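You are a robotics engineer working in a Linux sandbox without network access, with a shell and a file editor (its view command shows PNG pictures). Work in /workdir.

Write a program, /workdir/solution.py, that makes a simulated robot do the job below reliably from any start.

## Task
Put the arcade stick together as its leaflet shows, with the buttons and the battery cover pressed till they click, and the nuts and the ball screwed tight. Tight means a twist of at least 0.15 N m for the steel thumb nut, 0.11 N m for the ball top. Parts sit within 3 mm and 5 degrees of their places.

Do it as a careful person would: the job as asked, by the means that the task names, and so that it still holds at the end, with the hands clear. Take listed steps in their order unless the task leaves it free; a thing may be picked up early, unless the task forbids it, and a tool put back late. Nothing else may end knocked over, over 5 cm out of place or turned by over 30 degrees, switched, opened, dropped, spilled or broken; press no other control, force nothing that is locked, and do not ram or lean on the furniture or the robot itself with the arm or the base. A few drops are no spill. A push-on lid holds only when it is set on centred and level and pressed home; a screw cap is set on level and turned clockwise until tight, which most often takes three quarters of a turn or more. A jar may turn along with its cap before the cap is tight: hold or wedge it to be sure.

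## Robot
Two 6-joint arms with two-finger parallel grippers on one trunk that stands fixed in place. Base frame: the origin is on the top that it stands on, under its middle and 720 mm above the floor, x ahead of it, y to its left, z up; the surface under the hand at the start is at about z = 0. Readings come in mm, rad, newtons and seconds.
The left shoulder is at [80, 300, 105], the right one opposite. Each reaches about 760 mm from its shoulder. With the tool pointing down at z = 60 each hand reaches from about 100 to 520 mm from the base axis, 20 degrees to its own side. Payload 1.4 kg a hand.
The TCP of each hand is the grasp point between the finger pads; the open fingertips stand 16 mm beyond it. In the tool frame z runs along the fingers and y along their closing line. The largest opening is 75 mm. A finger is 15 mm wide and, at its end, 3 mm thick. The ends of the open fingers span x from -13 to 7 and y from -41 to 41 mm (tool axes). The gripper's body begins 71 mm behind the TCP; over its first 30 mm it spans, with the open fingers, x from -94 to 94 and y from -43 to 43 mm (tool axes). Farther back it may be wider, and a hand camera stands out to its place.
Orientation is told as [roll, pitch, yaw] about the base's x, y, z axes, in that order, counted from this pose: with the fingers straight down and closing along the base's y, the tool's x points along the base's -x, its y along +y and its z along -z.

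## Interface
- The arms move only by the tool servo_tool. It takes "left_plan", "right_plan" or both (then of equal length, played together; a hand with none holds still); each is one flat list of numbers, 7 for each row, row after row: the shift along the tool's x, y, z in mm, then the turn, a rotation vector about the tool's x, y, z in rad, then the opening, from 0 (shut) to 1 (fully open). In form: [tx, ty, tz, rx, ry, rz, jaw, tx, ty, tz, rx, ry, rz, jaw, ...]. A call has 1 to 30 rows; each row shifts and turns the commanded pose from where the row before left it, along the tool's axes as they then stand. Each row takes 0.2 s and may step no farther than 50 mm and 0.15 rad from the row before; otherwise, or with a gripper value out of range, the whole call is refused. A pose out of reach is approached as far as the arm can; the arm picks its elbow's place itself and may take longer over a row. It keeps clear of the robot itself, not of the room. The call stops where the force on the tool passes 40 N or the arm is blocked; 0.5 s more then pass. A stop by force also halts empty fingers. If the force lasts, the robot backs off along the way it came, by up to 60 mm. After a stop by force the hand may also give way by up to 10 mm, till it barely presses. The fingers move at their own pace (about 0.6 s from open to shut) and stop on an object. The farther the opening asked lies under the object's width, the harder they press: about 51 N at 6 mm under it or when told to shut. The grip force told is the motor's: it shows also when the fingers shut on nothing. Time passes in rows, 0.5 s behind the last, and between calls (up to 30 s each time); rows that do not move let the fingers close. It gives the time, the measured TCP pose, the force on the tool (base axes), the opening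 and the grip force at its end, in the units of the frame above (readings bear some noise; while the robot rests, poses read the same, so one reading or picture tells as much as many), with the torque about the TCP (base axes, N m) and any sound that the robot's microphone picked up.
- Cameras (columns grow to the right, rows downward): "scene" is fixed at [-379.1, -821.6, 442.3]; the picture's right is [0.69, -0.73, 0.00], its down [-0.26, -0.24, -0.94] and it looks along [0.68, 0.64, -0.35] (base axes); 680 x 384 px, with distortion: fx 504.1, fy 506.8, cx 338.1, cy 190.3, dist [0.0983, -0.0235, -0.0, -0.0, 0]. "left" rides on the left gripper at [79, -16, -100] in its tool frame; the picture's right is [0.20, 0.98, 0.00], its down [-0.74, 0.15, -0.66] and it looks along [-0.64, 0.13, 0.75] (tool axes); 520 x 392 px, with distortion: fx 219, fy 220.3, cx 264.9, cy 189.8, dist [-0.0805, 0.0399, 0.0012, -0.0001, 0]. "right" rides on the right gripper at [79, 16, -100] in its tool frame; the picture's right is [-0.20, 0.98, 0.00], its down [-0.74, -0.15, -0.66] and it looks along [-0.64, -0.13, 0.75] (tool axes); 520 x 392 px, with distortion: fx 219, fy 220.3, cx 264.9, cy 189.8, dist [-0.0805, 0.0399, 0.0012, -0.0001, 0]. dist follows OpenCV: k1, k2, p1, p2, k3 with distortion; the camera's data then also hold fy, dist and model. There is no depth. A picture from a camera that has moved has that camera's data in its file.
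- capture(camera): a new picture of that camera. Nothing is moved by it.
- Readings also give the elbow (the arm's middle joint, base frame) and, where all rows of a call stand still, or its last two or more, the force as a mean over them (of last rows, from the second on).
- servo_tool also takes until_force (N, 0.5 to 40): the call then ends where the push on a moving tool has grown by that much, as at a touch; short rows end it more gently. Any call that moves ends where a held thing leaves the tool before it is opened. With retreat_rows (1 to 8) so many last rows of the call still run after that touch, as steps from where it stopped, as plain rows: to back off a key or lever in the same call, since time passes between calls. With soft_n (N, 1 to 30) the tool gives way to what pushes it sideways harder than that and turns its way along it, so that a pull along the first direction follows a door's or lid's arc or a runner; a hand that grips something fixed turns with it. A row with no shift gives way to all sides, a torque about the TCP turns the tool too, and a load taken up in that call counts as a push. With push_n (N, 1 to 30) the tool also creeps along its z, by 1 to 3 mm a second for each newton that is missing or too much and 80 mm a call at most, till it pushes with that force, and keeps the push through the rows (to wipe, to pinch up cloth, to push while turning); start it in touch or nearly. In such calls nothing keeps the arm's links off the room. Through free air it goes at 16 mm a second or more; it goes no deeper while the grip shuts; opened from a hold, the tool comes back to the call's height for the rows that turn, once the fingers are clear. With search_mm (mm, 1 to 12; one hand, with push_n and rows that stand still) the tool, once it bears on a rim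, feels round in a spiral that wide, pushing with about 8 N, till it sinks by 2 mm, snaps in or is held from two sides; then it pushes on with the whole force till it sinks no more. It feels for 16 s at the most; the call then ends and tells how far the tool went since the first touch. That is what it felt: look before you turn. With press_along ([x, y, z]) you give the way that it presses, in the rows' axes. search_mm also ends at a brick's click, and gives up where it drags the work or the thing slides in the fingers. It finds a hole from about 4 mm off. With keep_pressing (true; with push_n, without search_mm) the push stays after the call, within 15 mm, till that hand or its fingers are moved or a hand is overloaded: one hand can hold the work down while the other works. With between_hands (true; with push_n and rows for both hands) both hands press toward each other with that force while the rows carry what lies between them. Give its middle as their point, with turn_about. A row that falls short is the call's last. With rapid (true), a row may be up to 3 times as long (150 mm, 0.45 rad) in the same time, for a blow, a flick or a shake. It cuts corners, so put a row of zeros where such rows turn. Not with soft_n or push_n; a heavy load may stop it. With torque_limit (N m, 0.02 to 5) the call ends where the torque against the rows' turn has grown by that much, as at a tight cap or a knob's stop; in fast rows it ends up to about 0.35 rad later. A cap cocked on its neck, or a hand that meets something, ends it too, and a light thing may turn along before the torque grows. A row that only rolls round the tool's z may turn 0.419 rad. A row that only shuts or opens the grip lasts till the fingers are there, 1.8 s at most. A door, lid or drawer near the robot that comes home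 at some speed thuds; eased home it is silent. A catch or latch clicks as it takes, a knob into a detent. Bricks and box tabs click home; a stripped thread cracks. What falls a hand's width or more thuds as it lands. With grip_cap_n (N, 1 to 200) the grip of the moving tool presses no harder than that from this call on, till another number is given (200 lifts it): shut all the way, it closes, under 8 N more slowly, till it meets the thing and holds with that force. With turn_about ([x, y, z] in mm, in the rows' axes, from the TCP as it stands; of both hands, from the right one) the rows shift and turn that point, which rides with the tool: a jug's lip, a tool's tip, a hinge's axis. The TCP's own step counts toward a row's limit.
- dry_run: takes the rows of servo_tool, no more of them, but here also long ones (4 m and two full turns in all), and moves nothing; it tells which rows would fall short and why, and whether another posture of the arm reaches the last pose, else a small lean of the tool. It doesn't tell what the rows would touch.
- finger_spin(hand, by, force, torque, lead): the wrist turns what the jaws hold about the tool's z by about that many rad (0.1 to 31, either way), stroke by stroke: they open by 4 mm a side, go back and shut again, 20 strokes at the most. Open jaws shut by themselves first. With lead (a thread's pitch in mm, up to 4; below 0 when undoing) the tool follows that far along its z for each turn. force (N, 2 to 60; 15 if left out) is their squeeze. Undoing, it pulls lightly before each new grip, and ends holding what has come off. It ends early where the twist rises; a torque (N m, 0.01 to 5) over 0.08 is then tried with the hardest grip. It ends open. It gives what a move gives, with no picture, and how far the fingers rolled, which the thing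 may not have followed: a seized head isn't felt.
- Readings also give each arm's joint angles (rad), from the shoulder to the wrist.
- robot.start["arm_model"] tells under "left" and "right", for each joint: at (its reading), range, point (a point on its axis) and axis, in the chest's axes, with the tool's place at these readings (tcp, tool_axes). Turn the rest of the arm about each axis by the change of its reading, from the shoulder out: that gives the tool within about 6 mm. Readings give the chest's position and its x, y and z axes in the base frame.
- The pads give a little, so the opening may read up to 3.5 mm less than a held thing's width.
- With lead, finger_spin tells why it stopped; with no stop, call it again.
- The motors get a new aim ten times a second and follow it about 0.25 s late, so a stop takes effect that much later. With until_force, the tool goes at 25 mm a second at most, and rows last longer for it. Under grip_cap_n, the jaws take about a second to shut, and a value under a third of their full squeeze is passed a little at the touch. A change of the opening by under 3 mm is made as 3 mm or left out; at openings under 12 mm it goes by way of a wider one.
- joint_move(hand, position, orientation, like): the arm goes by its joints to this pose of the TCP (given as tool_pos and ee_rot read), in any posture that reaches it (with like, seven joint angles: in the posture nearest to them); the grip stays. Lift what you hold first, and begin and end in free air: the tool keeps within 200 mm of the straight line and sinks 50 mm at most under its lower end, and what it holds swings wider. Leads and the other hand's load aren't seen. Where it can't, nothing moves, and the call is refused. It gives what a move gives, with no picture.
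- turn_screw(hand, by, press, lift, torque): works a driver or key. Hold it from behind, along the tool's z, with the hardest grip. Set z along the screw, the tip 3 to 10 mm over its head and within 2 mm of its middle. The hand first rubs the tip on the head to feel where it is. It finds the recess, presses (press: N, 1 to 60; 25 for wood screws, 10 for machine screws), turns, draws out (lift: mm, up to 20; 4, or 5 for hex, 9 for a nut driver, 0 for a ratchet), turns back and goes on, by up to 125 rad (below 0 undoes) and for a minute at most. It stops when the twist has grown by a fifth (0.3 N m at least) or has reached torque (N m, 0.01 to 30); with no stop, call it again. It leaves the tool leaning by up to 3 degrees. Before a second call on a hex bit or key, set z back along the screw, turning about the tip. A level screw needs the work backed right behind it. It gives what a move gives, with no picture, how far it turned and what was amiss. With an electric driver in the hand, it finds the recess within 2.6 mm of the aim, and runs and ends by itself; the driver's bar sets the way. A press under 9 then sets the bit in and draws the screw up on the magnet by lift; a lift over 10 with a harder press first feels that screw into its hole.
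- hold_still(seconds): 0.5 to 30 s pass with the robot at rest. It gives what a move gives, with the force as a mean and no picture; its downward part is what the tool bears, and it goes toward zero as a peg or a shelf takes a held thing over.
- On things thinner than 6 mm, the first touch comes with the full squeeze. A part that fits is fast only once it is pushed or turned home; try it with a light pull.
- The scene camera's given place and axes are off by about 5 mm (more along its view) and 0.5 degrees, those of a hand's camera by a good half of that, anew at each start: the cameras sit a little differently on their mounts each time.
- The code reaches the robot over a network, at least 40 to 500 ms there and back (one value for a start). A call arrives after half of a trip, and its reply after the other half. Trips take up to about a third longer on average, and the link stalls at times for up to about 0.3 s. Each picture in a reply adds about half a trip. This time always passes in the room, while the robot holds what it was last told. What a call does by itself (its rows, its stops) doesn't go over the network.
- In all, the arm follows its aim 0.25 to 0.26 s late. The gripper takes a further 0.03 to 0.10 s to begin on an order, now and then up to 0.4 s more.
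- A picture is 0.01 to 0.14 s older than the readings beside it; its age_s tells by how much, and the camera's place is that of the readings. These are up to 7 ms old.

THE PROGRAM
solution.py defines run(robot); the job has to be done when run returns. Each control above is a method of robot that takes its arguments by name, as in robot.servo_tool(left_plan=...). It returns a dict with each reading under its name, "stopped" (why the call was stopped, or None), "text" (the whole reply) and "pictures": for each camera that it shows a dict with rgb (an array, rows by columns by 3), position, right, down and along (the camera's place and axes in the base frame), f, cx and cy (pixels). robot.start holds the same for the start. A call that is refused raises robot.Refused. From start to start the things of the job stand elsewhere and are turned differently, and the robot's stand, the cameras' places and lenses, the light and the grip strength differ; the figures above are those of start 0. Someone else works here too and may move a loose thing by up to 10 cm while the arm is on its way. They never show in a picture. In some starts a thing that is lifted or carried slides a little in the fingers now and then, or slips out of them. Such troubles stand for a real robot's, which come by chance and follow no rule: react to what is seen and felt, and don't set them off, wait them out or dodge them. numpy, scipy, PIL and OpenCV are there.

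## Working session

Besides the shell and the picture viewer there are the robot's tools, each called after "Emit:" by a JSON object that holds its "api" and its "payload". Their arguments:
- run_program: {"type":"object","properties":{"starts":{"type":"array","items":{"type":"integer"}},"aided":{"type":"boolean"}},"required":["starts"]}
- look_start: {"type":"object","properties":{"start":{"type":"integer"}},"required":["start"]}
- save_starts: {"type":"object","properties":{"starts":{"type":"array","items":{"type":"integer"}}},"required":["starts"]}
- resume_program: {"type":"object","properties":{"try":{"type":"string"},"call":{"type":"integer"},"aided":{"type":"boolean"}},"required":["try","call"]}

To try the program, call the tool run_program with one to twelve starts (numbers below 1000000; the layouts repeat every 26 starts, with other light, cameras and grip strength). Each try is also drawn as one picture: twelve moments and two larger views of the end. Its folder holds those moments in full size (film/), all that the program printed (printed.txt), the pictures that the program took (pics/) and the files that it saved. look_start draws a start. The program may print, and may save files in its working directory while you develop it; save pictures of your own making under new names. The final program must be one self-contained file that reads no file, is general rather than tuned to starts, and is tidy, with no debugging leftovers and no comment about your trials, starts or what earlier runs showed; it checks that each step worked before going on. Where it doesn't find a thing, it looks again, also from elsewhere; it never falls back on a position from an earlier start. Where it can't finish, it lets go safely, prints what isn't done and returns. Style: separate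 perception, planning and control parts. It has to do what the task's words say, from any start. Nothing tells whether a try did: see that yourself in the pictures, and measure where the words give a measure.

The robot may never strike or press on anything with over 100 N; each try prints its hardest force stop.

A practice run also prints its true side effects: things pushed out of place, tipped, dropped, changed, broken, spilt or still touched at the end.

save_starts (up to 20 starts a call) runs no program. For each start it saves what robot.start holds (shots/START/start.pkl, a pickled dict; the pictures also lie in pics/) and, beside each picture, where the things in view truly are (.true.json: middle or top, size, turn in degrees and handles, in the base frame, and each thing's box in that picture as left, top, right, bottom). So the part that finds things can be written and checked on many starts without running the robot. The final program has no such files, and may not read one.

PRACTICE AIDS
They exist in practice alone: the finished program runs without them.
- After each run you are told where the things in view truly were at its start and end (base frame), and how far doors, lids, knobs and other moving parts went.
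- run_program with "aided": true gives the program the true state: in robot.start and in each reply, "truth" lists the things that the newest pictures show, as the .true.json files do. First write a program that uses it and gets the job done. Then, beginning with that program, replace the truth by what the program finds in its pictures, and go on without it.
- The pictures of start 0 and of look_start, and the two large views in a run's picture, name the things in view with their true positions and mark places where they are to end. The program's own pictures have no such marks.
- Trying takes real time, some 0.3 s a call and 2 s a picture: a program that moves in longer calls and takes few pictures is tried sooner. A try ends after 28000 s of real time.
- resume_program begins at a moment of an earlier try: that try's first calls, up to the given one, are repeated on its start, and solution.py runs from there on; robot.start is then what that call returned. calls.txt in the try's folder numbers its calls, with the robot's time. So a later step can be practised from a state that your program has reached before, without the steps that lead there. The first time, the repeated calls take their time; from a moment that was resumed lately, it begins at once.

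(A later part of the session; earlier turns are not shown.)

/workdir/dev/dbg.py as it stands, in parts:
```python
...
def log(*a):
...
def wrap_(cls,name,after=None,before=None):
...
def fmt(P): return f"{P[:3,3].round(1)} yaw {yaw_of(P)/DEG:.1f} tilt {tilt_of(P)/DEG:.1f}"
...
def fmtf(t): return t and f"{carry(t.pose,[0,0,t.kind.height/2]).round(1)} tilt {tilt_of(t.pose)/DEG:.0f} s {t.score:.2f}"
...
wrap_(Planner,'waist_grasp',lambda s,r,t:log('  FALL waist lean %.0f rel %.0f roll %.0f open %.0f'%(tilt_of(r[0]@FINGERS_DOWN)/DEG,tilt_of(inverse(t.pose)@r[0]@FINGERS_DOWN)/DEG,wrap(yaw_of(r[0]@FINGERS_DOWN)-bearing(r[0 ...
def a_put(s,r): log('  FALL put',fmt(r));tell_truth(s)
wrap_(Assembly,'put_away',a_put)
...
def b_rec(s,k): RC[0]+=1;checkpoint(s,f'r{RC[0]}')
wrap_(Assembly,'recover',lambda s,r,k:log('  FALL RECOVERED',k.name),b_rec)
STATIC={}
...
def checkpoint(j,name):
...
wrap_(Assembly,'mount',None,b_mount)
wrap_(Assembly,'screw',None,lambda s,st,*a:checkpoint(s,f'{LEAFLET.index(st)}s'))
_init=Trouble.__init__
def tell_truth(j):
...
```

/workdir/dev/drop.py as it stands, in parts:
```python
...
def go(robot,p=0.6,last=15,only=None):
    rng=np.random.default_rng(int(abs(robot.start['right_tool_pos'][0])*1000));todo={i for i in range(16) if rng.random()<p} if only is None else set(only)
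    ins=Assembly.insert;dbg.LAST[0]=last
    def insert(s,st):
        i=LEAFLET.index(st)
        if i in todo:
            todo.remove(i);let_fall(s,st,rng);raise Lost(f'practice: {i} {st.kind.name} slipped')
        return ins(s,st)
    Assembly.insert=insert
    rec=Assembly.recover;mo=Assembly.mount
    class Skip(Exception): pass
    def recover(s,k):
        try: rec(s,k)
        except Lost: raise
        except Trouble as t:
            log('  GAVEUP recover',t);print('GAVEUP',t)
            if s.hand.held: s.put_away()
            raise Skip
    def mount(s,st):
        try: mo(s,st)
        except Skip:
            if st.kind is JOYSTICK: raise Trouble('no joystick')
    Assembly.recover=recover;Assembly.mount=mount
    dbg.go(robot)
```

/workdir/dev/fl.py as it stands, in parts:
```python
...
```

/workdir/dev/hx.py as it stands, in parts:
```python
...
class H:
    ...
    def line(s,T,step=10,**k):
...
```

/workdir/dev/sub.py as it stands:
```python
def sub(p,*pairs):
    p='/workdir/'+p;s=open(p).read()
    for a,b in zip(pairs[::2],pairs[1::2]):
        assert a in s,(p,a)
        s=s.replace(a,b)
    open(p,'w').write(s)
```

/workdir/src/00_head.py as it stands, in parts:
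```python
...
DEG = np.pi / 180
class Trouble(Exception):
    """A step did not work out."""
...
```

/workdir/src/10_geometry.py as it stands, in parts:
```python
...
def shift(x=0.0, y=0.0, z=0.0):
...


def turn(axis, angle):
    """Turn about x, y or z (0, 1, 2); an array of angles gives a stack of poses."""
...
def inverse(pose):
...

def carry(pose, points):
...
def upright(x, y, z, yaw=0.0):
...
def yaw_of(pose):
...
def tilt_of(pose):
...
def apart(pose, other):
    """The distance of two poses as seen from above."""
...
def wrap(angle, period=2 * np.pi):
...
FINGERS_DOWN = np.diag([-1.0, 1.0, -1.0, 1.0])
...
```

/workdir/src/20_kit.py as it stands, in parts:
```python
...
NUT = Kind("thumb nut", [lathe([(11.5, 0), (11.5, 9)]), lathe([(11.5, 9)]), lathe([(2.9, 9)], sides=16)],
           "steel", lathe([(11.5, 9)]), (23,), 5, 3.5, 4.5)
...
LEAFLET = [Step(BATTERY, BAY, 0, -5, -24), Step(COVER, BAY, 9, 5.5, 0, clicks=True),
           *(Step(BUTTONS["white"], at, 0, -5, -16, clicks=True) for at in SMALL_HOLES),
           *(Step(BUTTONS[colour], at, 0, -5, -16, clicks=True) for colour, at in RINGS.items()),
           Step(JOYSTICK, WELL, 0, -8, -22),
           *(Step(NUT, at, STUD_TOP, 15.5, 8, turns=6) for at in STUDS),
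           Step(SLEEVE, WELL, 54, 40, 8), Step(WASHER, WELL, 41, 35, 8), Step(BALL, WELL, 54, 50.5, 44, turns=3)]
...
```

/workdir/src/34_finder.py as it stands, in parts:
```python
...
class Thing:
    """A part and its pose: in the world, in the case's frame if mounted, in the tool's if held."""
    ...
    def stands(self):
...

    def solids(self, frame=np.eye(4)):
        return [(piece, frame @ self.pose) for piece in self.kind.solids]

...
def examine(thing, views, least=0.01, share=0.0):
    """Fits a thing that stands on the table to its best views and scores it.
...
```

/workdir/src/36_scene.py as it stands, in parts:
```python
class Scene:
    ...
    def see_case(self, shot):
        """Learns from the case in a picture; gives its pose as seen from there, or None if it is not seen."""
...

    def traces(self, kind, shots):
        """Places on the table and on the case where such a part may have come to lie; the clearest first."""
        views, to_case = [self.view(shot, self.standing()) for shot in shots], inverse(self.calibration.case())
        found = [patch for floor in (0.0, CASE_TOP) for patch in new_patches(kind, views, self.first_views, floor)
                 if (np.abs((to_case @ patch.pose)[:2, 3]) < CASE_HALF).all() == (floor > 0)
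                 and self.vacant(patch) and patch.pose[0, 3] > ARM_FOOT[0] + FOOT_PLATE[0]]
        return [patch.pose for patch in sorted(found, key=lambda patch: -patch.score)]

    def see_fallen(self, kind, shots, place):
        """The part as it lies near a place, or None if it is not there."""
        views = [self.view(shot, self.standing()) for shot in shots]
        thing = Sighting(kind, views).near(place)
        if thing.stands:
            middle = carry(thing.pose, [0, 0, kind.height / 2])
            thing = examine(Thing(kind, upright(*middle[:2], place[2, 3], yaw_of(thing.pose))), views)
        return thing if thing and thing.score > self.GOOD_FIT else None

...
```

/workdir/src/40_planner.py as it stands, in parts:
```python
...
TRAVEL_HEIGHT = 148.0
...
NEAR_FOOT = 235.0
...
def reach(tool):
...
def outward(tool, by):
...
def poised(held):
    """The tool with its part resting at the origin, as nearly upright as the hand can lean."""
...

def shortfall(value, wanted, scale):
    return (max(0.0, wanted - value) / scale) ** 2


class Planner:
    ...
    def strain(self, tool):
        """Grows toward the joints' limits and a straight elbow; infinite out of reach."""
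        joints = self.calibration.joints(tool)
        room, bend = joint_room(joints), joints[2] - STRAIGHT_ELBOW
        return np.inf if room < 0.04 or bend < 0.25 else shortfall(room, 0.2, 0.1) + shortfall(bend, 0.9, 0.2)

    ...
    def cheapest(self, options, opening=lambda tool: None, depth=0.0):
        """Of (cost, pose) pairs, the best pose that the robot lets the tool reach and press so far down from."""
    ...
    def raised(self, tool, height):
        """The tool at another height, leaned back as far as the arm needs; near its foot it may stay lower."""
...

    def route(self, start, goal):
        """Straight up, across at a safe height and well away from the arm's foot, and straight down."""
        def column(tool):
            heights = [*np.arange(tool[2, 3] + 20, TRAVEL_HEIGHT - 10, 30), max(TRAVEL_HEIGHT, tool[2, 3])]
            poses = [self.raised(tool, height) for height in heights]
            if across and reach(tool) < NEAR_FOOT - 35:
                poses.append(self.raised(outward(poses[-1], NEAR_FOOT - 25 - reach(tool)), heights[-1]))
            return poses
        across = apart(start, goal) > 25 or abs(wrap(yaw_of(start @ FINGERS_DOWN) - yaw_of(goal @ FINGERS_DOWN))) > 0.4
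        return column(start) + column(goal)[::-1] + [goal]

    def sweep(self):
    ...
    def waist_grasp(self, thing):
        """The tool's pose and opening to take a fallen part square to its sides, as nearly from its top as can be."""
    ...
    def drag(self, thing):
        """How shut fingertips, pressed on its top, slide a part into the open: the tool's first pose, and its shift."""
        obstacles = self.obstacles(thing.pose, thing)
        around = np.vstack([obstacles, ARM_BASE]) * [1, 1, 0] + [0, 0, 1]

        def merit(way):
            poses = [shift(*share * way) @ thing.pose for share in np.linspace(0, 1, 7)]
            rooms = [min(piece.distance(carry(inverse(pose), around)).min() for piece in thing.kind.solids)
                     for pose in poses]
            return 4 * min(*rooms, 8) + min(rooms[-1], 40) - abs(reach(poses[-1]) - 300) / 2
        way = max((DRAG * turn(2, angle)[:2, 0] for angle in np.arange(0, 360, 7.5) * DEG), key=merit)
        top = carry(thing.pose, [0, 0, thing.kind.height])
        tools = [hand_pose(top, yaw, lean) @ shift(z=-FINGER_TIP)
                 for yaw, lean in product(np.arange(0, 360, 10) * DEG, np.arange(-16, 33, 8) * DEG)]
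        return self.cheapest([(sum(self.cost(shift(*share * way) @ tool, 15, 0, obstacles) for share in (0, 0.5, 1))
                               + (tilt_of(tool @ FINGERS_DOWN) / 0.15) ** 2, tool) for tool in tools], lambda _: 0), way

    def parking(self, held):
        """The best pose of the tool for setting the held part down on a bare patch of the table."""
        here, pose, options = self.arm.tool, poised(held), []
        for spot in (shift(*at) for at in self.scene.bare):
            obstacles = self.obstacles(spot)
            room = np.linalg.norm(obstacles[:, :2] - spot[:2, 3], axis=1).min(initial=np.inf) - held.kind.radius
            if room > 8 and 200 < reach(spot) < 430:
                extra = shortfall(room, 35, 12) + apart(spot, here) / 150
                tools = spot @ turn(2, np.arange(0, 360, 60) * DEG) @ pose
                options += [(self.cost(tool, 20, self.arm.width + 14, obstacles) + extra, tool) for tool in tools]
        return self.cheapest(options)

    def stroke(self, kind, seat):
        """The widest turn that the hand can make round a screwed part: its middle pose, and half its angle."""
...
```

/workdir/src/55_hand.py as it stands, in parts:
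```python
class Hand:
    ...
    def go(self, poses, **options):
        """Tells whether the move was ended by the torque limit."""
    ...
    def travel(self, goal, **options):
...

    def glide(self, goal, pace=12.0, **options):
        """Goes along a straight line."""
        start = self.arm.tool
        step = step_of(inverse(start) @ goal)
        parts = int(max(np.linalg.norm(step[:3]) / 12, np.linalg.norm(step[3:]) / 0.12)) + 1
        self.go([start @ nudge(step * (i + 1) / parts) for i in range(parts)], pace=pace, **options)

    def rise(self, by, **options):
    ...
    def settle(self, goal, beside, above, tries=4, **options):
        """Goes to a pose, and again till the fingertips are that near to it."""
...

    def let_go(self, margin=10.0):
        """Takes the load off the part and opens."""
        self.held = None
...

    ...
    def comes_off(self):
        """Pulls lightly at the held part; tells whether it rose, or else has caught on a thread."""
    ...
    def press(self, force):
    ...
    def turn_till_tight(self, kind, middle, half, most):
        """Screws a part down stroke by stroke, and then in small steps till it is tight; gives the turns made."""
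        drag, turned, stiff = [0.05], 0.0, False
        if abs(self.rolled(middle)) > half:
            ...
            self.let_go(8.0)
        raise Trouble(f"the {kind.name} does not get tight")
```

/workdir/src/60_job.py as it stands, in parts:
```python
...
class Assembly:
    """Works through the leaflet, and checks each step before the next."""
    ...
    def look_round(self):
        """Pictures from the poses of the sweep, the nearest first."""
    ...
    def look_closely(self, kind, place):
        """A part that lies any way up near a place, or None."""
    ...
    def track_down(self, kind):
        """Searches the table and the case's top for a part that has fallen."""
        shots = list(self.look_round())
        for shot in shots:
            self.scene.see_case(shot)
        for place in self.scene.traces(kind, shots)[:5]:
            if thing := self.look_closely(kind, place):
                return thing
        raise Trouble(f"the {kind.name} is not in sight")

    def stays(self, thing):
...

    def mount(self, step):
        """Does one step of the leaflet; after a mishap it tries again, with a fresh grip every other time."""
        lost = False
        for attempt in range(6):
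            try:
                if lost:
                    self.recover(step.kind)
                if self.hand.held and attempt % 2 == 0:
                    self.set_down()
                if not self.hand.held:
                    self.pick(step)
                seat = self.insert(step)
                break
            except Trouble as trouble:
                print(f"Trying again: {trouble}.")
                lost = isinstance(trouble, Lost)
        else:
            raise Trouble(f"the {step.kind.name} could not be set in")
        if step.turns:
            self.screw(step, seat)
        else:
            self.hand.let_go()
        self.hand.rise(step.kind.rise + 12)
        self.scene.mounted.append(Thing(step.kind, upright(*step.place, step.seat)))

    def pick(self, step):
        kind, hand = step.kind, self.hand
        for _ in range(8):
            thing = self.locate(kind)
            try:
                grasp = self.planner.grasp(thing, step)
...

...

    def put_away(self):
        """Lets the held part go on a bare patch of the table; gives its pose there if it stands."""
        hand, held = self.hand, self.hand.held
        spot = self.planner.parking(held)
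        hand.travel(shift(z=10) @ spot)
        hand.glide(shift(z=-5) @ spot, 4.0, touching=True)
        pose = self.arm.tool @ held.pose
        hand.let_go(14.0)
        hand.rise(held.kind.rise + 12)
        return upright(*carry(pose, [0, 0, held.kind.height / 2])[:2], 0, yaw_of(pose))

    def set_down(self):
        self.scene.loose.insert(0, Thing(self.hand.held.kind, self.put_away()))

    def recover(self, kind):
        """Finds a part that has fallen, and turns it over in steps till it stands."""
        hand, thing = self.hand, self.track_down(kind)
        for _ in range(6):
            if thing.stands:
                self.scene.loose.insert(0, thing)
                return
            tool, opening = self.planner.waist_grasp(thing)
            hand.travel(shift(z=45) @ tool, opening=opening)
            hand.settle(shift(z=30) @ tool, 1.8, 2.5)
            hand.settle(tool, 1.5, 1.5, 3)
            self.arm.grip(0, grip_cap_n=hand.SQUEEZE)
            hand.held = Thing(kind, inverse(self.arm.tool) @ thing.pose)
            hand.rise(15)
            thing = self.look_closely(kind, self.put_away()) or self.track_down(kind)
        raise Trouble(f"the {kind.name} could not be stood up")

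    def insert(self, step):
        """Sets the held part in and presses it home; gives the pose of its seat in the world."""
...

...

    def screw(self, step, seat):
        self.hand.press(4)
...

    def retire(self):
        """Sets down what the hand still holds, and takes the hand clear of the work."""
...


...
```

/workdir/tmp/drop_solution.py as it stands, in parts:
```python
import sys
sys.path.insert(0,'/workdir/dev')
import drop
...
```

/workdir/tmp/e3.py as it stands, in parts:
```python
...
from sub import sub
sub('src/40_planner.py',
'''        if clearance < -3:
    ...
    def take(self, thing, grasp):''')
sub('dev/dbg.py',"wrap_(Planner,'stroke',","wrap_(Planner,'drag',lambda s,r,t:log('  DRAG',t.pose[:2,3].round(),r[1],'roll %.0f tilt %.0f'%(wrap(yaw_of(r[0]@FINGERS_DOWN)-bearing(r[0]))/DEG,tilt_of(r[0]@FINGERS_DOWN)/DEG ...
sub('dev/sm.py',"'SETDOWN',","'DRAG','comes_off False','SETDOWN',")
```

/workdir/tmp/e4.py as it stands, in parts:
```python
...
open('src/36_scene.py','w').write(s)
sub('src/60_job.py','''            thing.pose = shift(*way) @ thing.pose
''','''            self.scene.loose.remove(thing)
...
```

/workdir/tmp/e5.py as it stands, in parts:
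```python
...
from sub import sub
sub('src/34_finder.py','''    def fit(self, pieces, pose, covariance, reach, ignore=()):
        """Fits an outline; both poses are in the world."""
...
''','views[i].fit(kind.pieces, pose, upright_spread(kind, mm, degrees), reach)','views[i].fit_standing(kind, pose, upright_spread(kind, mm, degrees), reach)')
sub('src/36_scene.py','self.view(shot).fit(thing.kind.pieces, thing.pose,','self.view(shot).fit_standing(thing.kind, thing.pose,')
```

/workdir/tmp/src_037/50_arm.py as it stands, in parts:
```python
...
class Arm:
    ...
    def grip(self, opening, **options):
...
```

```bash
cd /workdir; cp -r src tmp/src_041; cat > tmp/edit.py <<'EOF'
import sys
sys.path.insert(0,'/workdir/dev')
from sub import sub
sub('src/34_finder.py',
'''    def solids(self, frame=np.eye(4)):
''','''    def upright_on(self, floor=0.0):
        """The pose in which it would stand on a floor, straight under its middle."""
        return upright(*carry(self.pose, [0, 0, self.kind.height / 2])[:2], floor, yaw_of(self.pose))

    def turned_over(self):
        return Thing(self.kind, self.pose @ shift(z=self.kind.height) @ turn(0, np.pi))

    def solids(self, frame=np.eye(4)):
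''')
sub('src/36_scene.py',
'''    def traces(self, kind, shots):
        """Places on the table and on the case where such a part may have come to lie; the clearest first."""
''','''    def traces(self, kind, shots, lost_at):
        """Places on the table and on the case where such a part may have come to lie; the likeliest first."""
''',
'''        return [patch.pose for patch in sorted(found, key=lambda patch: -patch.score)]
''','''        found.sort(key=lambda patch: np.hypot(apart(patch.pose, lost_at), 100) / patch.score)
        return [patch.pose for patch in found]
''',
'''            middle = carry(thing.pose, [0, 0, kind.height / 2])
            thing = examine(Thing(kind, upright(*middle[:2], place[2, 3], yaw_of(thing.pose))), views)
''','''            thing = examine(Thing(kind, thing.upright_on(place[2, 3])), views)
''')
sub('src/40_planner.py',
'''def shortfall(''','''def leaned_over(tool):
    """The tool leaned as far the other way about the fingers' closing line."""
    return tool @ turn(1, 2 * np.arctan2(-tool[2, 0], -tool[2, 2]))


def shortfall(''',
'''    def route(self, start, goal):
        """Straight up, across at a safe height and well away from the arm's foot, and straight down."""
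        def column(tool):
            heights = [*np.arange(tool[2, 3] + 20, TRAVEL_HEIGHT - 10, 30), max(TRAVEL_HEIGHT, tool[2, 3])]
            poses = [self.raised(tool, height) for height in heights]
            if across and reach(tool) < NEAR_FOOT - 35:
                poses.append(self.raised(outward(poses[-1], NEAR_FOOT - 25 - reach(tool)), heights[-1]))
            return poses
        across = apart(start, goal) > 25 or abs(wrap(yaw_of(start @ FINGERS_DOWN) - yaw_of(goal @ FINGERS_DOWN))) > 0.4
        return column(start) + column(goal)[::-1] + [goal]
''','''    def way_out(self, tool, wide=True):
        """Straight up to a safe height and, if it is to be wide, well away from the arm's foot."""
        heights = [*np.arange(tool[2, 3] + 20, TRAVEL_HEIGHT - 10, 30), max(TRAVEL_HEIGHT, tool[2, 3])]
        poses = [self.raised(tool, height) for height in heights]
        if wide and reach(tool) < NEAR_FOOT - 35:
            poses.append(self.raised(outward(poses[-1], NEAR_FOOT - 25 - reach(tool)), heights[-1]))
        return poses

    def route(self, start, goal):
        """Up, across and down."""
        wide = apart(start, goal) > 25 or abs(wrap(yaw_of(start @ FINGERS_DOWN) - yaw_of(goal @ FINGERS_DOWN))) > 0.4
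        return self.way_out(start, wide) + self.way_out(goal, wide)[::-1] + [goal]
''',
'''                 for yaw, lean in product(np.arange(0, 360, 10) * DEG, np.arange(-16, 33, 8) * DEG)]
        return self.cheapest([(sum(self.cost(shift(*share * way) @ tool, 15, 0, obstacles) for share in (0, 0.5, 1))
                               + (tilt_of(tool @ FINGERS_DOWN) / 0.15) ** 2, tool) for tool in tools], lambda _: 0), way
''','''                 for yaw, lean in product(np.arange(0, 360, 10) * DEG, np.arange(-32, 41, 8) * DEG)]
        options = [(sum(self.cost(shift(*share * way) @ tool, 15, 0, obstacles) for share in (0, 0.5, 1))
                    + (tilt_of(tool @ FINGERS_DOWN) / 0.15) ** 2, tool) for tool in tools]
        return self.cheapest(options, lambda _: 0, depth=10.0), way
''',
'''        """The best pose of the tool for setting the held part down on a bare patch of the table."""
        here, pose, options = self.arm.tool, poised(held), []
''','''        """The best pose of the tool for setting the held part down on a bare patch of the table.

        A part that cannot be stood up in one go needs room to be taken again from the other side."""
        def cost(tool):
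            uses = [tool] if tilt_of(pose @ held.pose) < DEG else [tool, leaned_over(tool)]
            return sum(self.cost(use, 20, self.arm.width + 14, obstacles) for use in uses)
        here, pose, options = self.arm.tool, poised(held), []
''',
'''                tools = spot @ turn(2, np.arange(0, 360, 60) * DEG) @ pose
                options += [(self.cost(tool, 20, self.arm.width + 14, obstacles) + extra, tool) for tool in tools]
''','''                options += [(cost(tool) + extra, tool) for tool in spot @ turn(2, np.arange(0, 360, 45) * DEG) @ pose]
''')
sub('src/55_hand.py',
'''    def glide(self''','''    def withdraw(self):
        with suppress(Trouble):
            self.go(self.planner.way_out(self.arm.tool))

    def glide(self''',
'''        """Screws a part down stroke by stroke, and then in small steps till it is tight; gives the turns made."""
''','''        """Screws a part down stroke by stroke, and then in small steps; gives the turns after which it was tight."""
''',
'''        raise Trouble(f"the {kind.name} does not get tight")''','''        return np.inf''')
s=open('/workdir/src/60_job.py').read()
a=s.index('    def mount(self, step):');b=s.index('    def pick(self, step):')
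s=s[:a]+'''    def mount(self, step):
        """Does one step of the leaflet."""
        for _ in range(3):
            seat = self.set_in(step)
            if self.finish(step, seat):
                self.hand.rise(step.kind.rise + 12)
                self.scene.mounted.append(Thing(step.kind, upright(*step.place, step.seat)))
                return
            self.take_off(step, seat)
        raise Trouble(f"the {step.kind.name} does not get tight")

    def set_in(self, step):
        """Fetches a part and inserts it; after a mishap it tries again, with a fresh grip every other time."""
        lost = False
        for attempt in range(6):
            try:
                if lost:
                    self.stand_up(self.track_down(step.kind))
                if self.hand.held and attempt % 2 == 0:
                    self.set_down()
                if not self.hand.held:
                    self.pick(step)
                return self.insert(step)
            except Trouble as trouble:
                print(f"Trying again: {trouble}.")
                lost = isinstance(trouble, Lost)
                self.hand.withdraw()
        raise Trouble(f"the {step.kind.name} could not be set in")

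'''+s[b:]
a=s.index('    def put_away(self):');b=s.index('    def insert(self, step):')
s=s[:a]+'''    def put_away(self):
        """Lets the held part go on a bare patch of the table; gives it as it lay when the fingers opened."""
        hand, held = self.hand, self.hand.held
        spot = self.planner.parking(held)
        hand.travel(shift(z=10) @ spot)
        hand.glide(shift(z=-5) @ spot, 4.0, touching=True)
        thing = Thing(held.kind, self.arm.tool @ held.pose)
        hand.let_go(14.0)
        hand.rise(held.kind.rise + 12)
        return thing

    def set_down(self):
        thing = self.put_away()
        self.scene.loose.insert(0, Thing(thing.kind, thing.upright_on()))

    def stand_up(self, thing):
        """Turns a part that has fallen over in steps till it stands. Both ends of a nut look the same."""
        hand, kind = self.hand, thing.kind
        for _ in range(6):
            if thing.stands:
                self.scene.loose.insert(0, thing)
                return
            tool, opening = self.planner.waist_grasp(thing)
            hand.travel(shift(z=45) @ tool, opening=opening)
            hand.settle(shift(z=30) @ tool, 1.8, 2.5)
            hand.settle(tool, 1.5, 1.5, 3)
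            hand.take_hold(thing)
            hand.rise(15)
            thing = self.look_again(self.put_away())
        raise Trouble(f"the {kind.name} could not be stood up")

'''+s[b:]
a=s.index('    def screw(self, step, seat):');b=s.index('    def retire(self):')
s=s[:a]+'''    def finish(self, step, seat):
        """Lets go of a part that has been set in, and screws it tight if it has a thread; tells whether it holds."""
        if not step.turns:
            self.hand.let_go()
            return True
        self.hand.press(4)
        self.hand.let_go(8.0)
        turns = self.hand.turn_till_tight(step.kind, *self.planner.stroke(step.kind, seat), step.turns + 4)
        if turns < 0.6 * step.turns:
            raise Trouble(f"the {step.kind.name} jams on its thread")
        return turns < np.inf

    def take_off(self, step, seat):
        """Takes a part that spins freely back to the table. A nut does so when it is upside down."""
        self.hand.take_hold(Thing(step.kind, seat))
        if not self.hand.comes_off():
            self.hand.let_go()
            raise Trouble(f"the {step.kind.name} neither gets tight nor comes off")
        self.hand.rise(step.entry - step.seat)
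        thing = self.put_away()
        self.stand_up(self.look_again(thing.turned_over() if step.kind is NUT else thing))

'''+s[b:]
open('/workdir/src/60_job.py','w').write(s)
sub('src/60_job.py',
'''        shots = list(self.look_round())
        for shot in shots:
            self.scene.see_case(shot)
        for place in self.scene.traces(kind, shots)[:5]:
            if thing := self.look_closely(kind, place):
                return thing
        raise Trouble(f"the {kind.name} is not in sight")
''','''        lost_at, shots = self.arm.tool, list(self.look_round())
        for shot in shots:
            self.scene.see_case(shot)
        for place in self.scene.traces(kind, shots, lost_at)[:6]:
            if thing := self.look_closely(kind, place):
                return thing
        raise Trouble(f"the {kind.name} is not in sight")

    def look_again(self, was):
        """A part that has been let go. Both ends of a nut look the same, so it is taken to have turned least."""
        thing = self.look_closely(was.kind, was.upright_on()) or self.track_down(was.kind)
        return thing.turned_over() if was.kind is NUT and thing.pose[:3, 2] @ was.pose[:3, 2] < 0 else thing
''','''till it stands. Both ends of a nut look the same."""''','''till it stands."""''')
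sub('src/55_hand.py','''    def let_go(self''','''    def take_hold(self, thing):
        self.arm.grip(0, grip_cap_n=self.SQUEEZE)
        self.held = Thing(thing.kind, inverse(self.arm.tool) @ thing.pose)

    def let_go(self''')
EOF
python tmp/edit.py; cat dev/lib.py | head -30; awk 'length>120{print FILENAME": "FNR}' src/*.py
```

```text
import glob,pickle,json,sys,os
for _f in sorted(glob.glob('/workdir/src/*.py')):
    exec(compile(open(_f).read(),_f,'exec'),globals())
from mont import mont
np.set_printoptions(precision=2,suppress=True,linewidth=200)
def overlay(pic,items,box=None,scale=4,gamma=.7):
    """items: list of (pixels,colour)"""
    allp=np.vstack([i[0] for i in items]) if items else None
    if box is None:
        c=(allp.min(0)+allp.max(0))/2;h=max(np.ptp(allp,axis=0).max()/2+8,10);box=(c[0]-h,c[1]-h,c[0]+h,c[1]+h);scale=scale*75/(2*h)
    W=int((box[2]-box[0])*scale);H=int((box[3]-box[1])*scale)
    M=np.array([[scale,0,-box[0]*scale],[0,scale,-box[1]*scale]],float)
    im=cv2.warpAffine((255*(pic.rgb[:,:,::-1]/255.)**gamma).astype(np.uint8),M,(W,H),flags=cv2.INTER_CUBIC)
    for p,col in items:
        for u in p@M[:,:2].T+M[:,2]: cv2.circle(im,(int(u[0]*16),int(u[1]*16)),16,col,-1,cv2.LINE_AA,4)
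    return im
def truth_of(st):
    T={}
    for c in ('scene','left','right'):
        for t in json.load(open(f'/workdir/shots/{st%26}/pics/000_{c}.true.json'))['things']: T[(t['name'],tuple(t['centre']))]=t
    return list(T.values())
```

```bash
cd /workdir; python - <<'EOF'
import sys
sys.path.insert(0,'/workdir/dev')
from sub import sub
sub('dev/dbg.py',
"def a_put(s,r): log('  FALL put',fmt(r));tell_truth(s)","def a_put(s,r): log('  FALL put',fmtf(r));tell_truth(s)",
"wrap_(Assembly,'recover',lambda s,r,k:log('  FALL RECOVERED',k.name),b_rec)","wrap_(Assembly,'track_down',None,b_rec)\nwrap_(Assembly,'stand_up',lambda s,r,t:log('  FALL RECOVERED',t.kind.name))\nwrap_(Assembly,'look_again',lambda s,r,t:log('  FALL again',fmtf(r)))\nwrap_(Assembly,'take_off',None,lambda s,*a:log('  FALL TAKE OFF'))",
"wrap_(Assembly,'screw',None,lambda s,st,*a:checkpoint(s,f'{LEAFLET.index(st)}s'))","wrap_(Assembly,'finish',None,lambda s,st,*a:st.turns and checkpoint(s,f'{LEAFLET.index(st)}s'))")
s=open('dev/drop.py').read()
a=s.index("    rec=Assembly.recover");b=s.index("    dbg.go(robot)")
open('dev/drop.py','w').write(s[:a]+s[b:])
EOF
for r in "041_start7 11s" "041_start6 1" "041_start0 r1"; do set -- $r; grep -B3 "CHECKPOINT ck_$2 " runs/$1/debug.txt | cut -c1-100; done; sed -n '936p;937p' runs/041_start7/calls.txt | cut -c1-200;  sed -n '240,241p' runs/041_start6/calls.txt| cut -c1-200; sed -n '210,211p' runs/041_start0/calls.txt| cut -c1-200
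cat > solution.py <<'EOF'
import sys
sys.path.insert(0,'/workdir/dev')
import dbg
def run(robot):
    t=robot.start['clock']
    ck,last=min({1356:('041_start7/ck_11s',11),430:('041_start6/ck_1',1),380:('041_start0/ck_r1',3)}.items(),key=lambda p:abs(p[0]-t))[1]
    print(t,ck);dbg.LAST[0]=last
    dbg.go(robot,f'/workdir/runs/{ck}.pkl')
EOF
```

```text
  settled 0.8 -0.4
    #936 t1356 n3 tcp [ 238.5 -128.    72.3] y-6 F [-0.3 -0.6  0.2] Mz 0.0 w 21.4 g 38.5 part [ 0.  
  feel_in True
CHECKPOINT ck_11s call 936
    #238 t428 n1 tcp [ 300.7 -201.    60. ] y89 F [-0.4  0.6 -0.8] Mz 0.02 w 39.3 g 0.1  
    #239 t429 n3 tcp [ 302.  -200.5   79.1] y89 F [-1.4  0.1 -1.4] Mz -0.01 w 39.3 g 0.1  
=== 1 battery cover t 429.8
CHECKPOINT ck_1 call 240
  TROUBLE practice: 3 white button slipped
  TRUTH scene [('arcade stick case', [242.0, -205.0, 32.0], [0.0, 65.0], -84.0, 0), ('white arcade b
  TRUTH right [('arcade stick case', [242.0, -205.0, 32.0], [0.0, 65.0], -84.0, 0), ('white arcade b
CHECKPOINT ck_r1 call 210
936 1355.8 s servo_tool
937 1356.9 s servo_tool
240 429.8 s hold_still
241 431.3 s servo_tool
210 263.1 s capture
211 264.8 s servo_tool
```

```bash
cd /workdir; sed -i 's/380:/263:/' solution.py
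```

```text
(no output)
```

Emit:
{"api": "resume_program", "payload": {"try": "041_start6", "call": 240, "aided": true}}

```text
start 6: the program ran to its end; ended at 605 s after 254 calls; force stops 0; side effects: none; picture: runs/042_start6/film.png
truly, at the start (base frame, mm): arcade stick case middle [239.0, -211.0, 32.0], turned -91.0 degrees; joystick unit middle [412.0, -201.0, 38.0], turned -7.0 degrees; shaft sleeve middle [404.0, -86.0, 17.0], turned -97.0 degrees; battery pack middle [137.0, -497.0, 17.0], turned -68.0 degrees; battery cover middle [196.0, -407.0, 7.0], turned -100.0 degrees; white arcade button middle [250.0, -515.0, 14.0], turned -104.0 degrees; white arcade button middle [421.0, -479.0, 14.0], turned -101.0 degrees; red arcade button middle [292.0, -394.0, 14.0], turned -95.0 degrees; yellow arcade button middle [357.0, -460.0, 14.0], turned -83.0 degrees; green arcade button middle [447.0, -319.0, 14.0], turned -96.0 degrees; blue arcade button middle [358.0, -388.0, 14.0], turned -111.0 degrees; orange arcade button middle [424.0, -372.0, 14.0], turned -83.0 degrees; purple arcade button middle [474.0, -458.0, 14.0], turned -101.0 degrees; steel thumb nut middle [267.0, 84.0, 5.0], turned -112.0 degrees; steel thumb nut middle [415.0, 55.0, 5.0], turned -72.0 degrees; ball top middle [393.0, -32.0, 16.0], turned -86.0 degrees
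truly, at the end (base frame, mm): arcade stick case middle [239.0, -211.0, 32.0], turned -91.0 degrees; joystick unit middle [412.0, -201.0, 38.0], turned -7.0 degrees; shaft sleeve middle [404.0, -86.0, 17.0], turned -97.0 degrees; battery cover middle [298.0, -198.0, 53.0], turned 89.0 degrees; white arcade button middle [250.0, -515.0, 14.0], turned -104.0 degrees; white arcade button middle [421.0, -479.0, 14.0], turned -101.0 degrees; red arcade button middle [292.0, -394.0, 14.0], turned -95.0 degrees; yellow arcade button middle [357.0, -460.0, 14.0], turned -83.0 degrees; green arcade button middle [447.0, -319.0, 14.0], turned -96.0 degrees; blue arcade button middle [358.0, -388.0, 14.0], turned -111.0 degrees; orange arcade button middle [424.0, -372.0, 14.0], turned -83.0 degrees; purple arcade button middle [474.0, -458.0, 14.0], turned -101.0 degrees; steel thumb nut middle [267.0, 84.0, 5.0], turned -112.0 degrees; steel thumb nut middle [415.0, 55.0, 5.0], turned -72.0 degrees; ball top middle [393.0, -32.0, 16.0], turned -86.0 degrees; cover plate middle [408.0, 350.0, 7.0], turned -90.0 degrees
429.8 041_start6/ck_1
The arcade stick is put together.
clock 605.4 calls 494
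```

Emit:
{"api": "resume_program", "payload": {"try": "041_start0", "call": 210, "aided": true}}

```text
start 0: the program ran to its end; ended at 539 s after 179 calls; force stops 0; side effects: none; picture: runs/043_start0/film.png
truly, at the start (base frame, mm): arcade stick case middle [242.0, -205.0, 32.0], turned -84.0 degrees; joystick unit middle [412.0, -234.0, 38.0], turned -28.0 degrees; shaft sleeve middle [405.0, -120.0, 17.0], turned -68.0 degrees; dust washer middle [250.0, -5.0, 6.0], turned -71.0 degrees; battery pack middle [122.0, -494.0, 17.0], turned -125.0 degrees; battery cover middle [224.0, -448.0, 7.0], turned -80.0 degrees; white arcade button middle [320.0, -514.0, 14.0], turned -89.0 degrees; white arcade button middle [475.0, -505.0, 14.0], turned -83.0 degrees; red arcade button middle [290.0, -395.0, 14.0], turned -93.0 degrees; yellow arcade button middle [359.0, -459.0, 14.0], turned -94.0 degrees; green arcade button middle [356.0, -404.0, 14.0], turned -78.0 degrees; blue arcade button middle [299.0, -460.0, 14.0], turned -95.0 degrees; orange arcade button middle [436.0, -333.0, 14.0], turned -101.0 degrees; purple arcade button middle [435.0, -412.0, 14.0], turned -69.0 degrees; steel thumb nut middle [293.0, 62.0, 5.0], turned -61.0 degrees; steel thumb nut middle [228.0, 64.0, 5.0], turned -93.0 degrees
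truly, at the end (base frame, mm): arcade stick case middle [242.0, -205.0, 32.0], turned -84.0 degrees; joystick unit middle [412.0, -234.0, 38.0], turned -28.0 degrees; shaft sleeve middle [405.0, -120.0, 17.0], turned -68.0 degrees; dust washer middle [250.0, -5.0, 6.0], turned -71.0 degrees; battery cover middle [299.0, -185.0, 53.0], turned 96.0 degrees; white arcade button middle [316.0, -304.0, 45.0], turned -93.0 degrees; white arcade button middle [311.0, -260.0, 45.0], turned 57.0 degrees; red arcade button middle [290.0, -395.0, 14.0], turned -93.0 degrees; yellow arcade button middle [359.0, -459.0, 14.0], turned -94.0 degrees; green arcade button middle [356.0, -404.0, 14.0], turned -78.0 degrees; blue arcade button middle [299.0, -460.0, 14.0], turned -95.0 degrees; orange arcade button middle [436.0, -333.0, 14.0], turned -101.0 degrees; purple arcade button middle [435.0, -412.0, 14.0], turned -69.0 degrees; steel thumb nut middle [293.0, 62.0, 5.0], turned -61.0 degrees; steel thumb nut middle [228.0, 64.0, 5.0], turned -93.0 degrees; ball top middle [397.0, -45.0, 16.0], turned -108.0 degrees
263.1 041_start0/ck_r1
Trying again: no white button stands on the table.
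The arcade stick is put together.
clock 539.3 calls 389
```

Emit:
{"api": "resume_program", "payload": {"try": "041_start7", "call": 936, "aided": true}}

```text
start 7: the program ran to its end; ended at 2490 s after 653 calls; force stops 0; side effects: none; picture: runs/044_start7/film.png
truly, at the start (base frame, mm): arcade stick case middle [296.0, -213.0, 32.0], turned -95.0 degrees; joystick unit middle [467.0, -208.0, 38.0], turned 20.0 degrees; shaft sleeve middle [421.0, 0.0, 17.0], turned -91.0 degrees; dust washer middle [217.0, -23.0, 6.0], turned -94.0 degrees; battery pack middle [197.0, -503.0, 17.0], turned -63.0 degrees; battery cover middle [264.0, -426.0, 7.0], turned -91.0 degrees; white arcade button middle [499.0, -491.0, 14.0], turned -79.0 degrees; white arcade button middle [360.0, -533.0, 14.0], turned -99.0 degrees; red arcade button middle [317.0, -388.0, 14.0], turned -90.0 degrees; yellow arcade button middle [400.0, -463.0, 14.0], turned -87.0 degrees; green arcade button middle [449.0, -329.0, 14.0], turned -68.0 degrees; blue arcade button middle [322.0, -443.0, 14.0], turned -73.0 degrees; orange arcade button middle [437.0, -395.0, 14.0], turned -81.0 degrees; purple arcade button middle [379.0, -411.0, 14.0], turned -81.0 degrees; steel thumb nut middle [288.0, 60.0, 5.0], turned -89.0 degrees; steel thumb nut middle [478.0, 6.0, 5.0], turned -65.0 degrees
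truly, at the end (base frame, mm): arcade stick case middle [296.0, -213.0, 32.0], turned -95.0 degrees; joystick unit middle [295.0, -124.0, 62.0], turned 84.0 degrees; shaft sleeve middle [421.0, 0.0, 17.0], turned -91.0 degrees; dust washer middle [217.0, -23.0, 6.0], turned -94.0 degrees; battery cover middle [356.0, -204.0, 53.0], turned 85.0 degrees; white arcade button middle [349.0, -324.0, 45.0], turned -61.0 degrees; white arcade button middle [353.0, -280.0, 45.0], turned -45.0 degrees; red arcade button middle [297.0, -217.0, 45.0], turned -81.0 degrees; yellow arcade button middle [301.0, -266.0, 45.0], turned -63.0 degrees; green arcade button middle [295.0, -313.0, 45.0], turned -77.0 degrees; blue arcade button middle [244.0, -208.0, 45.0], turned -130.0 degrees; orange arcade button middle [248.0, -257.0, 45.0], turned -72.0 degrees; purple arcade button middle [242.0, -305.0, 45.0], turned -72.0 degrees; steel thumb nut middle [251.0, -121.0, 58.0], turned -142.0 degrees; steel thumb nut middle [478.0, 6.0, 5.0], turned -65.0 degrees; ball top middle [491.0, -82.0, 16.0], turned -82.0 degrees
1355.8 041_start7/ck_11s
The arcade stick is put together.
clock 2490.3 calls 1589
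```

```bash
cd /workdir; grep -v "may_pass False" runs/042_start6/debug.txt | grep -v " n1 tcp \[ 19[78]" | cut -c1-170 | sed -n 1,70p; grep -c "may_pass False" runs/042_start6/debug.txt; cd dev; python fl.py 043; python fl.py 044; grep -E "turns|comes_off" ../runs/044_start7/debug.txt
```

```text
=== 1 battery cover t 429.8
CHECKPOINT ck_1 call 240
    #241 t432 n1 tcp [ 302.3 -200.6   79.1] y89 F [-0.8 -0.2 -1.2] Mz -0.01 w 50.4 g 0.0  
  may_pass True #242 r 173 50.0
  grasp at [ 198. -410.] roll -61 lean -0 clear 42 strain 0.0 r 176 foot 43 skew 0 off [0. 0.] 
    #243 t438 n30 tcp [ 200.8 -411.5  150.5] y-99 F [ 0.6  0.3 -0.1] Mz 0.0 w 50.4 g 0.0  
  shot #245
  stock 15 / 15 battery cover d [-0.3  0.7];
  may_pass True #246 r 172 50.0
  grasp at [ 197. -409.] roll -62 lean -0 clear 42 strain 0.0 r 176 foot 43 skew 0 off [0. 0.] 
    #247 t443 n6 tcp [ 196.7 -410.4   35.9] y-100 F [0.7 0.5 1. ] Mz 0.03 w 50.4 g 0.0  
  shot #249
  stock 15 / 15 NEW battery cover [ 112. -378.] 0.95; LOST battery cover;
    #264 t449 n1 tcp [ 196.6 -409.9   35.7] y-100 F [-0.4 -0.8  0.6] Mz 0.03 w 55.3 g 0.0  
    #266 t450 n1 tcp [ 196.7 -409.6   35.7] y-100 F [0.2 0.5 0.1] Mz 0.01 w 50.4 g 0.0  
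    #268 t451 n1 tcp [ 196.6 -409.6   35.5] y-100 F [0.1 0.2 1.1] Mz -0.03 w 55.3 g 0.2  
    #271 t452 n1 tcp [ 196.6 -409.6   35.5] y-100 F [-0.2 -0.5  0.1] Mz 0.04 w 50.4 g 0.0  
    #273 t453 n1 tcp [ 196.6 -409.4   35.6] y-100 F [0.4 0.6 0.2] Mz 0.0 w 55.3 g 0.0  
    #292 t457 n1 tcp [ 196.6 -409.3   35.4] y-100 F [-0.2 -1.   0.1] Mz -0.01 w 50.4 g 0.0  
    #294 t458 n1 tcp [ 196.6 -409.3   35.4] y-100 F [-0.9  0.1  0.7] Mz 0.0 w 55.3 g 0.0  
    #300 t460 n1 tcp [ 196.5 -409.3   35.3] y-100 F [0.4 0.9 0.3] Mz -0.03 w 75.0 g 0.1  
    #302 t462 n1 tcp [ 196.5 -409.2   35.2] y-100 F [0.2 1.5 1.1] Mz 0.03 w 54.9 g 0.0  
    #304 t463 n1 tcp [ 196.6 -408.9   35.2] y-100 F [-0.2  0.2  1.9] Mz 0.01 w 50.0 g 0.1  
    #306 t464 n1 tcp [ 196.5 -409.1   35. ] y-100 F [-0.2  0.7  0.7] Mz -0.04 w 54.9 g 0.1  
    #308 t465 n1 tcp [ 196.2 -408.9   34.6] y-100 F [-0.5  0.  -0.2] Mz 0.03 w 75.0 g 0.1  
    #310 t466 n1 tcp [ 196.1 -409.4   34.6] y-100 F [ 0.8 -0.3  0.8] Mz 0.0 w 64.0 g 0.0  
    #315 t468 n1 tcp [ 196.  -409.4   34.6] y-100 F [ 1.3 -1.1 -0.3] Mz -0.04 w 75.0 g 0.0  
    #317 t469 n1 tcp [ 196.  -409.4   34.6] y-100 F [ 0.7 -0.5 -0.5] Mz 0.02 w 64.0 g 0.0  
    #319 t470 n1 tcp [ 196.  -409.2   34.5] y-100 F [-0.3 -0.1  0.1] Mz -0.02 w 54.7 g 0.0  
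    #321 t471 n1 tcp [ 195.9 -409.2   34.5] y-100 F [ 1.6 -0.6  0.9] Mz 0.02 w 63.8 g 0.1  
    #324 t473 n1 tcp [ 196.  -409.3   34.3] y-100 F [1.2 0.3 0.8] Mz 0.0 w 56.8 g 0.1  
    #326 t474 n1 tcp [ 195.8 -409.4   34.3] y-100 F [1.6 0.2 0.2] Mz 0.0 w 63.8 g 0.0  
    #342 t478 n1 tcp [ 195.7 -409.4   34.2] y-100 F [0.9 0.4 1. ] Mz -0.02 w 56.8 g 0.1  
    #344 t479 n1 tcp [ 195.6 -409.4   34.2] y-100 F [0.8 0.3 0.2] Mz -0.01 w 63.8 g 0.0  
    #353 t481 n1 tcp [ 195.6 -409.4   34.1] y-100 F [ 0.5 -0.6  0.8] Mz -0.06 w 74.9 g 0.1  
    #355 t482 n1 tcp [ 195.6 -409.3   34.1] y-100 F [ 0.7 -1.2  1. ] Mz 0.04 w 63.8 g 0.1  
    #357 t483 n1 tcp [ 195.1 -409.6   33.9] y-100 F [ 0.7  0.7 -0.5] Mz -0.02 w 74.9 g 0.1  
    #359 t484 n1 tcp [ 195.1 -409.6   33.9] y-100 F [-0.2  0.4 -0.5] Mz 0.01 w 63.8 g 0.0  
    #361 t486 n1 tcp [ 195.4 -409.2   33.9] y-100 F [-0.1 -0.2 -0.4] Mz -0.01 w 56.8 g 0.0  
    #363 t487 n1 tcp [ 195.1 -409.6   33.9] y-100 F [ 2.1 -0.6  0.3] Mz -0.03 w 74.9 g 0.1  
    #365 t488 n1 tcp [ 194.9 -409.6   33.9] y-100 F [ 0.6 -0.1  0.1] Mz -0.01 w 63.8 g 0.0  
    #367 t489 n1 tcp [ 195.3 -409.1   33.8] y-100 F [ 0.5  0.8 -0.2] Mz 0.0 w 74.9 g 0.1  
    #372 t491 n1 tcp [ 194.9 -409.5   33.8] y-100 F [0.5 0.2 0.2] Mz -0.04 w 54.7 g 0.0  
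  TROUBLE the hand finds no way to a place
    #374 t495 n1 tcp [ 195.1 -409.9   33.7] y-100 F [ 0.6 -0.2  0.1] Mz -0.01 w 0.0 g 15.1  
  may_pass True #416 r 94 0
  DRAG [ 112. -378.] [ 49.5 -49.5] roll -13 tilt 24
    #417 t506 n21 tcp [ 113.  -381.5   41.2] y-70 F [-0.1 -0.4  0.7] Mz 0.0 w 0.0 g 15.1  
  shot #419
  stock 15 / 15 battery cover d [-0.2  0.4];
    #420 t513 n26 tcp [ 155.2 -422.3   29.4] y-70 F [-3.   1.7  1.8] Mz 0.01 w 0.0 g 15.7  
    #421 t514 n4 tcp [ 155.5 -422.    58.9] y-70 F [ 1.  -0.6 -1.3] Mz 0.0 w 0.0 g 15.0  
    #423 t517 n1 tcp [ 155.7 -422.2   59.6] y-70 F [-0.5 -0.6 -0.2] Mz 0.0 w 50.0 g 0.0  
  may_pass True #424 r 149 50.0
  grasp at [ 154. -420.] roll -48 lean -8 clear 38 strain 0.0 r 153 foot 10 skew 0 off [ 1. -0.] 
    #425 t521 n17 tcp [ 155.  -421.3  148.4] y-100 F [ 0.3 -0.2  0.3] Mz -0.03 w 50.0 g 0.0  
  shot #427
  stock 15 / 15 battery cover d [0. 0.];
  may_pass True #428 r 149 50.0
  grasp at [ 154. -420.] roll -48 lean -8 clear 38 strain 0.0 r 153 foot 10 skew 0 off [ 1. -0.] 
    #429 t525 n6 tcp [ 153.3 -418.5   37.8] y-100 F [-0.9  0.8  1.6] Mz 0.02 w 50.0 g 0.1  
  shot #431
  stock 14 / 15 LOST battery cover;
    #432 t530 n12 tcp [ 212.8 -383.7  154.1] y-90 F [ 0.5  0.1 -0.2] Mz -0.03 w 0.0 g 40.3  
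  shot #434
  case [ 0.45 -0.12  0.    0.01  0.01 -0.09] places 1
  stock 15 / 15 NEW battery cover [ 142. -406.] 0.97;
    #435 t534 n1 tcp [ 212.5 -383.7  154. ] y-90 F [ 0.4 -0.7  0. ] Mz -0.01 w 50.4 g 0.1  
  may_pass True #436 r 132 50.0
  grasp at [ 142. -406.] roll -46 lean -16 clear 38 strain 0.0 r 136 foot 5 skew 0 off [ 1. -0.] 
135
##### 043_start0
  TROUBLE no white button stands on the table
    truth ([446.0, -458.0, 14.0], 80) ([311.0, -260.0, 45.0], 0)
CHECKPOINT ck_r1 call 245
  FALL traces [[456, -464, 0], [630, -470, 0], [552, 16, 0]] 3
  FALL near [ 456. -464.    0.] views 4 -> [ 441.8 -460.5   14.4] tilt 78 s 0.94 #288
  FALL seen [ 441.8 -460.5   14.4] tilt 78 s 0.94
  FALL waist lean 10 rel 88 roll 48 open 42
  FALL put [ 167.1 -560.5   17.6] tilt 48 s 1.00
    truth ([180.0, -559.0, 14.0], 80) ([311.0, -260.0, 45.0], 0)
  FALL near [ 167. -560.    0.] views 4 -> [ 174.7 -560.8   14.6] tilt 79 s 0.91 #321
  FALL seen [ 174.7 -560.8   14.6] tilt 79 s 0.91
  FALL again [ 174.7 -560.8   14.6] tilt 79 s 0.91
  FALL waist lean 40 rel 39 roll 70 open 42
  FALL put [ 194.5 -564.9   13.5] tilt 1 s 1.00
    truth ([199.0, -563.0, 14.0], 0) ([311.0, -260.0, 45.0], 0)
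  FALL near [ 195. -565.    0.] views 4 -> [ 194.  -564.9   15.7] tilt 2 s 0.96 #354
  FALL seen [ 194.1 -565.    14. ] tilt 0 s 1.00
  FALL again [ 194.1 -565.    14. ] tilt 0 s 1.00
  FALL RECOVERED white button
##### 044_start7
  FALL put [ 142.8 -103.7    4.4] tilt 0 s 1.00
    truth ([478.0, 6.0, 5.0], 0)
  FALL TAKE OFF
  FALL put [288.9 -34.    3.7] tilt 0 s 1.00
    truth ([301.0, -28.0, 5.0], 180) ([478.0, 6.0, 5.0], 0)
  FALL near [289. -34.   0.] views 4 -> [290.8 -36.5   5.1] tilt 4 s 0.93 #1277
  FALL seen [290.5 -36.4   4.5] tilt 0 s 0.93
  FALL again [290.5 -36.4   4.5] tilt 180 s 1.00
  FALL waist lean 40 rel 140 roll -65 open 37
  FALL put [360.  -30.9  11.7] tilt 100 s 1.00
    truth ([371.0, -19.0, 11.0], 90) ([478.0, 6.0, 5.0], 0)
  FALL near [360. -31.   0.] views 4 -> [361.  -28.9  10.2] tilt 90 s 0.81 #1309
  FALL seen [361.  -28.9  10.2] tilt 90 s 0.81
  FALL again [361.  -28.9  10.2] tilt 90 s 1.00
  FALL waist lean 30 rel 60 roll 88 open 37
  FALL put [337.1  16.5  12.2] tilt 20 s 1.00
    truth ([346.0, 27.0, 5.0], 0) ([478.0, 6.0, 5.0], 0)
  FALL near [337.  16.   0.] views 4 -> [337.6  17.    4.9] tilt 2 s 0.94 #1341
  FALL seen [337.6  17.3   4.5] tilt 0 s 0.96
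  FALL again [337.6  17.3   4.5] tilt 0 s 0.96
  FALL RECOVERED thumb nut
  turns inf
  comes_off True
  turns 6.1
```

```bash
cd /workdir; cp -r src tmp/src_044; cat > solution.py <<'EOF'
import sys
sys.path.insert(0,'/workdir/dev')
import drop
def run(robot): drop.go(robot,0.16,15)
EOF
```

```text
(no output)
```

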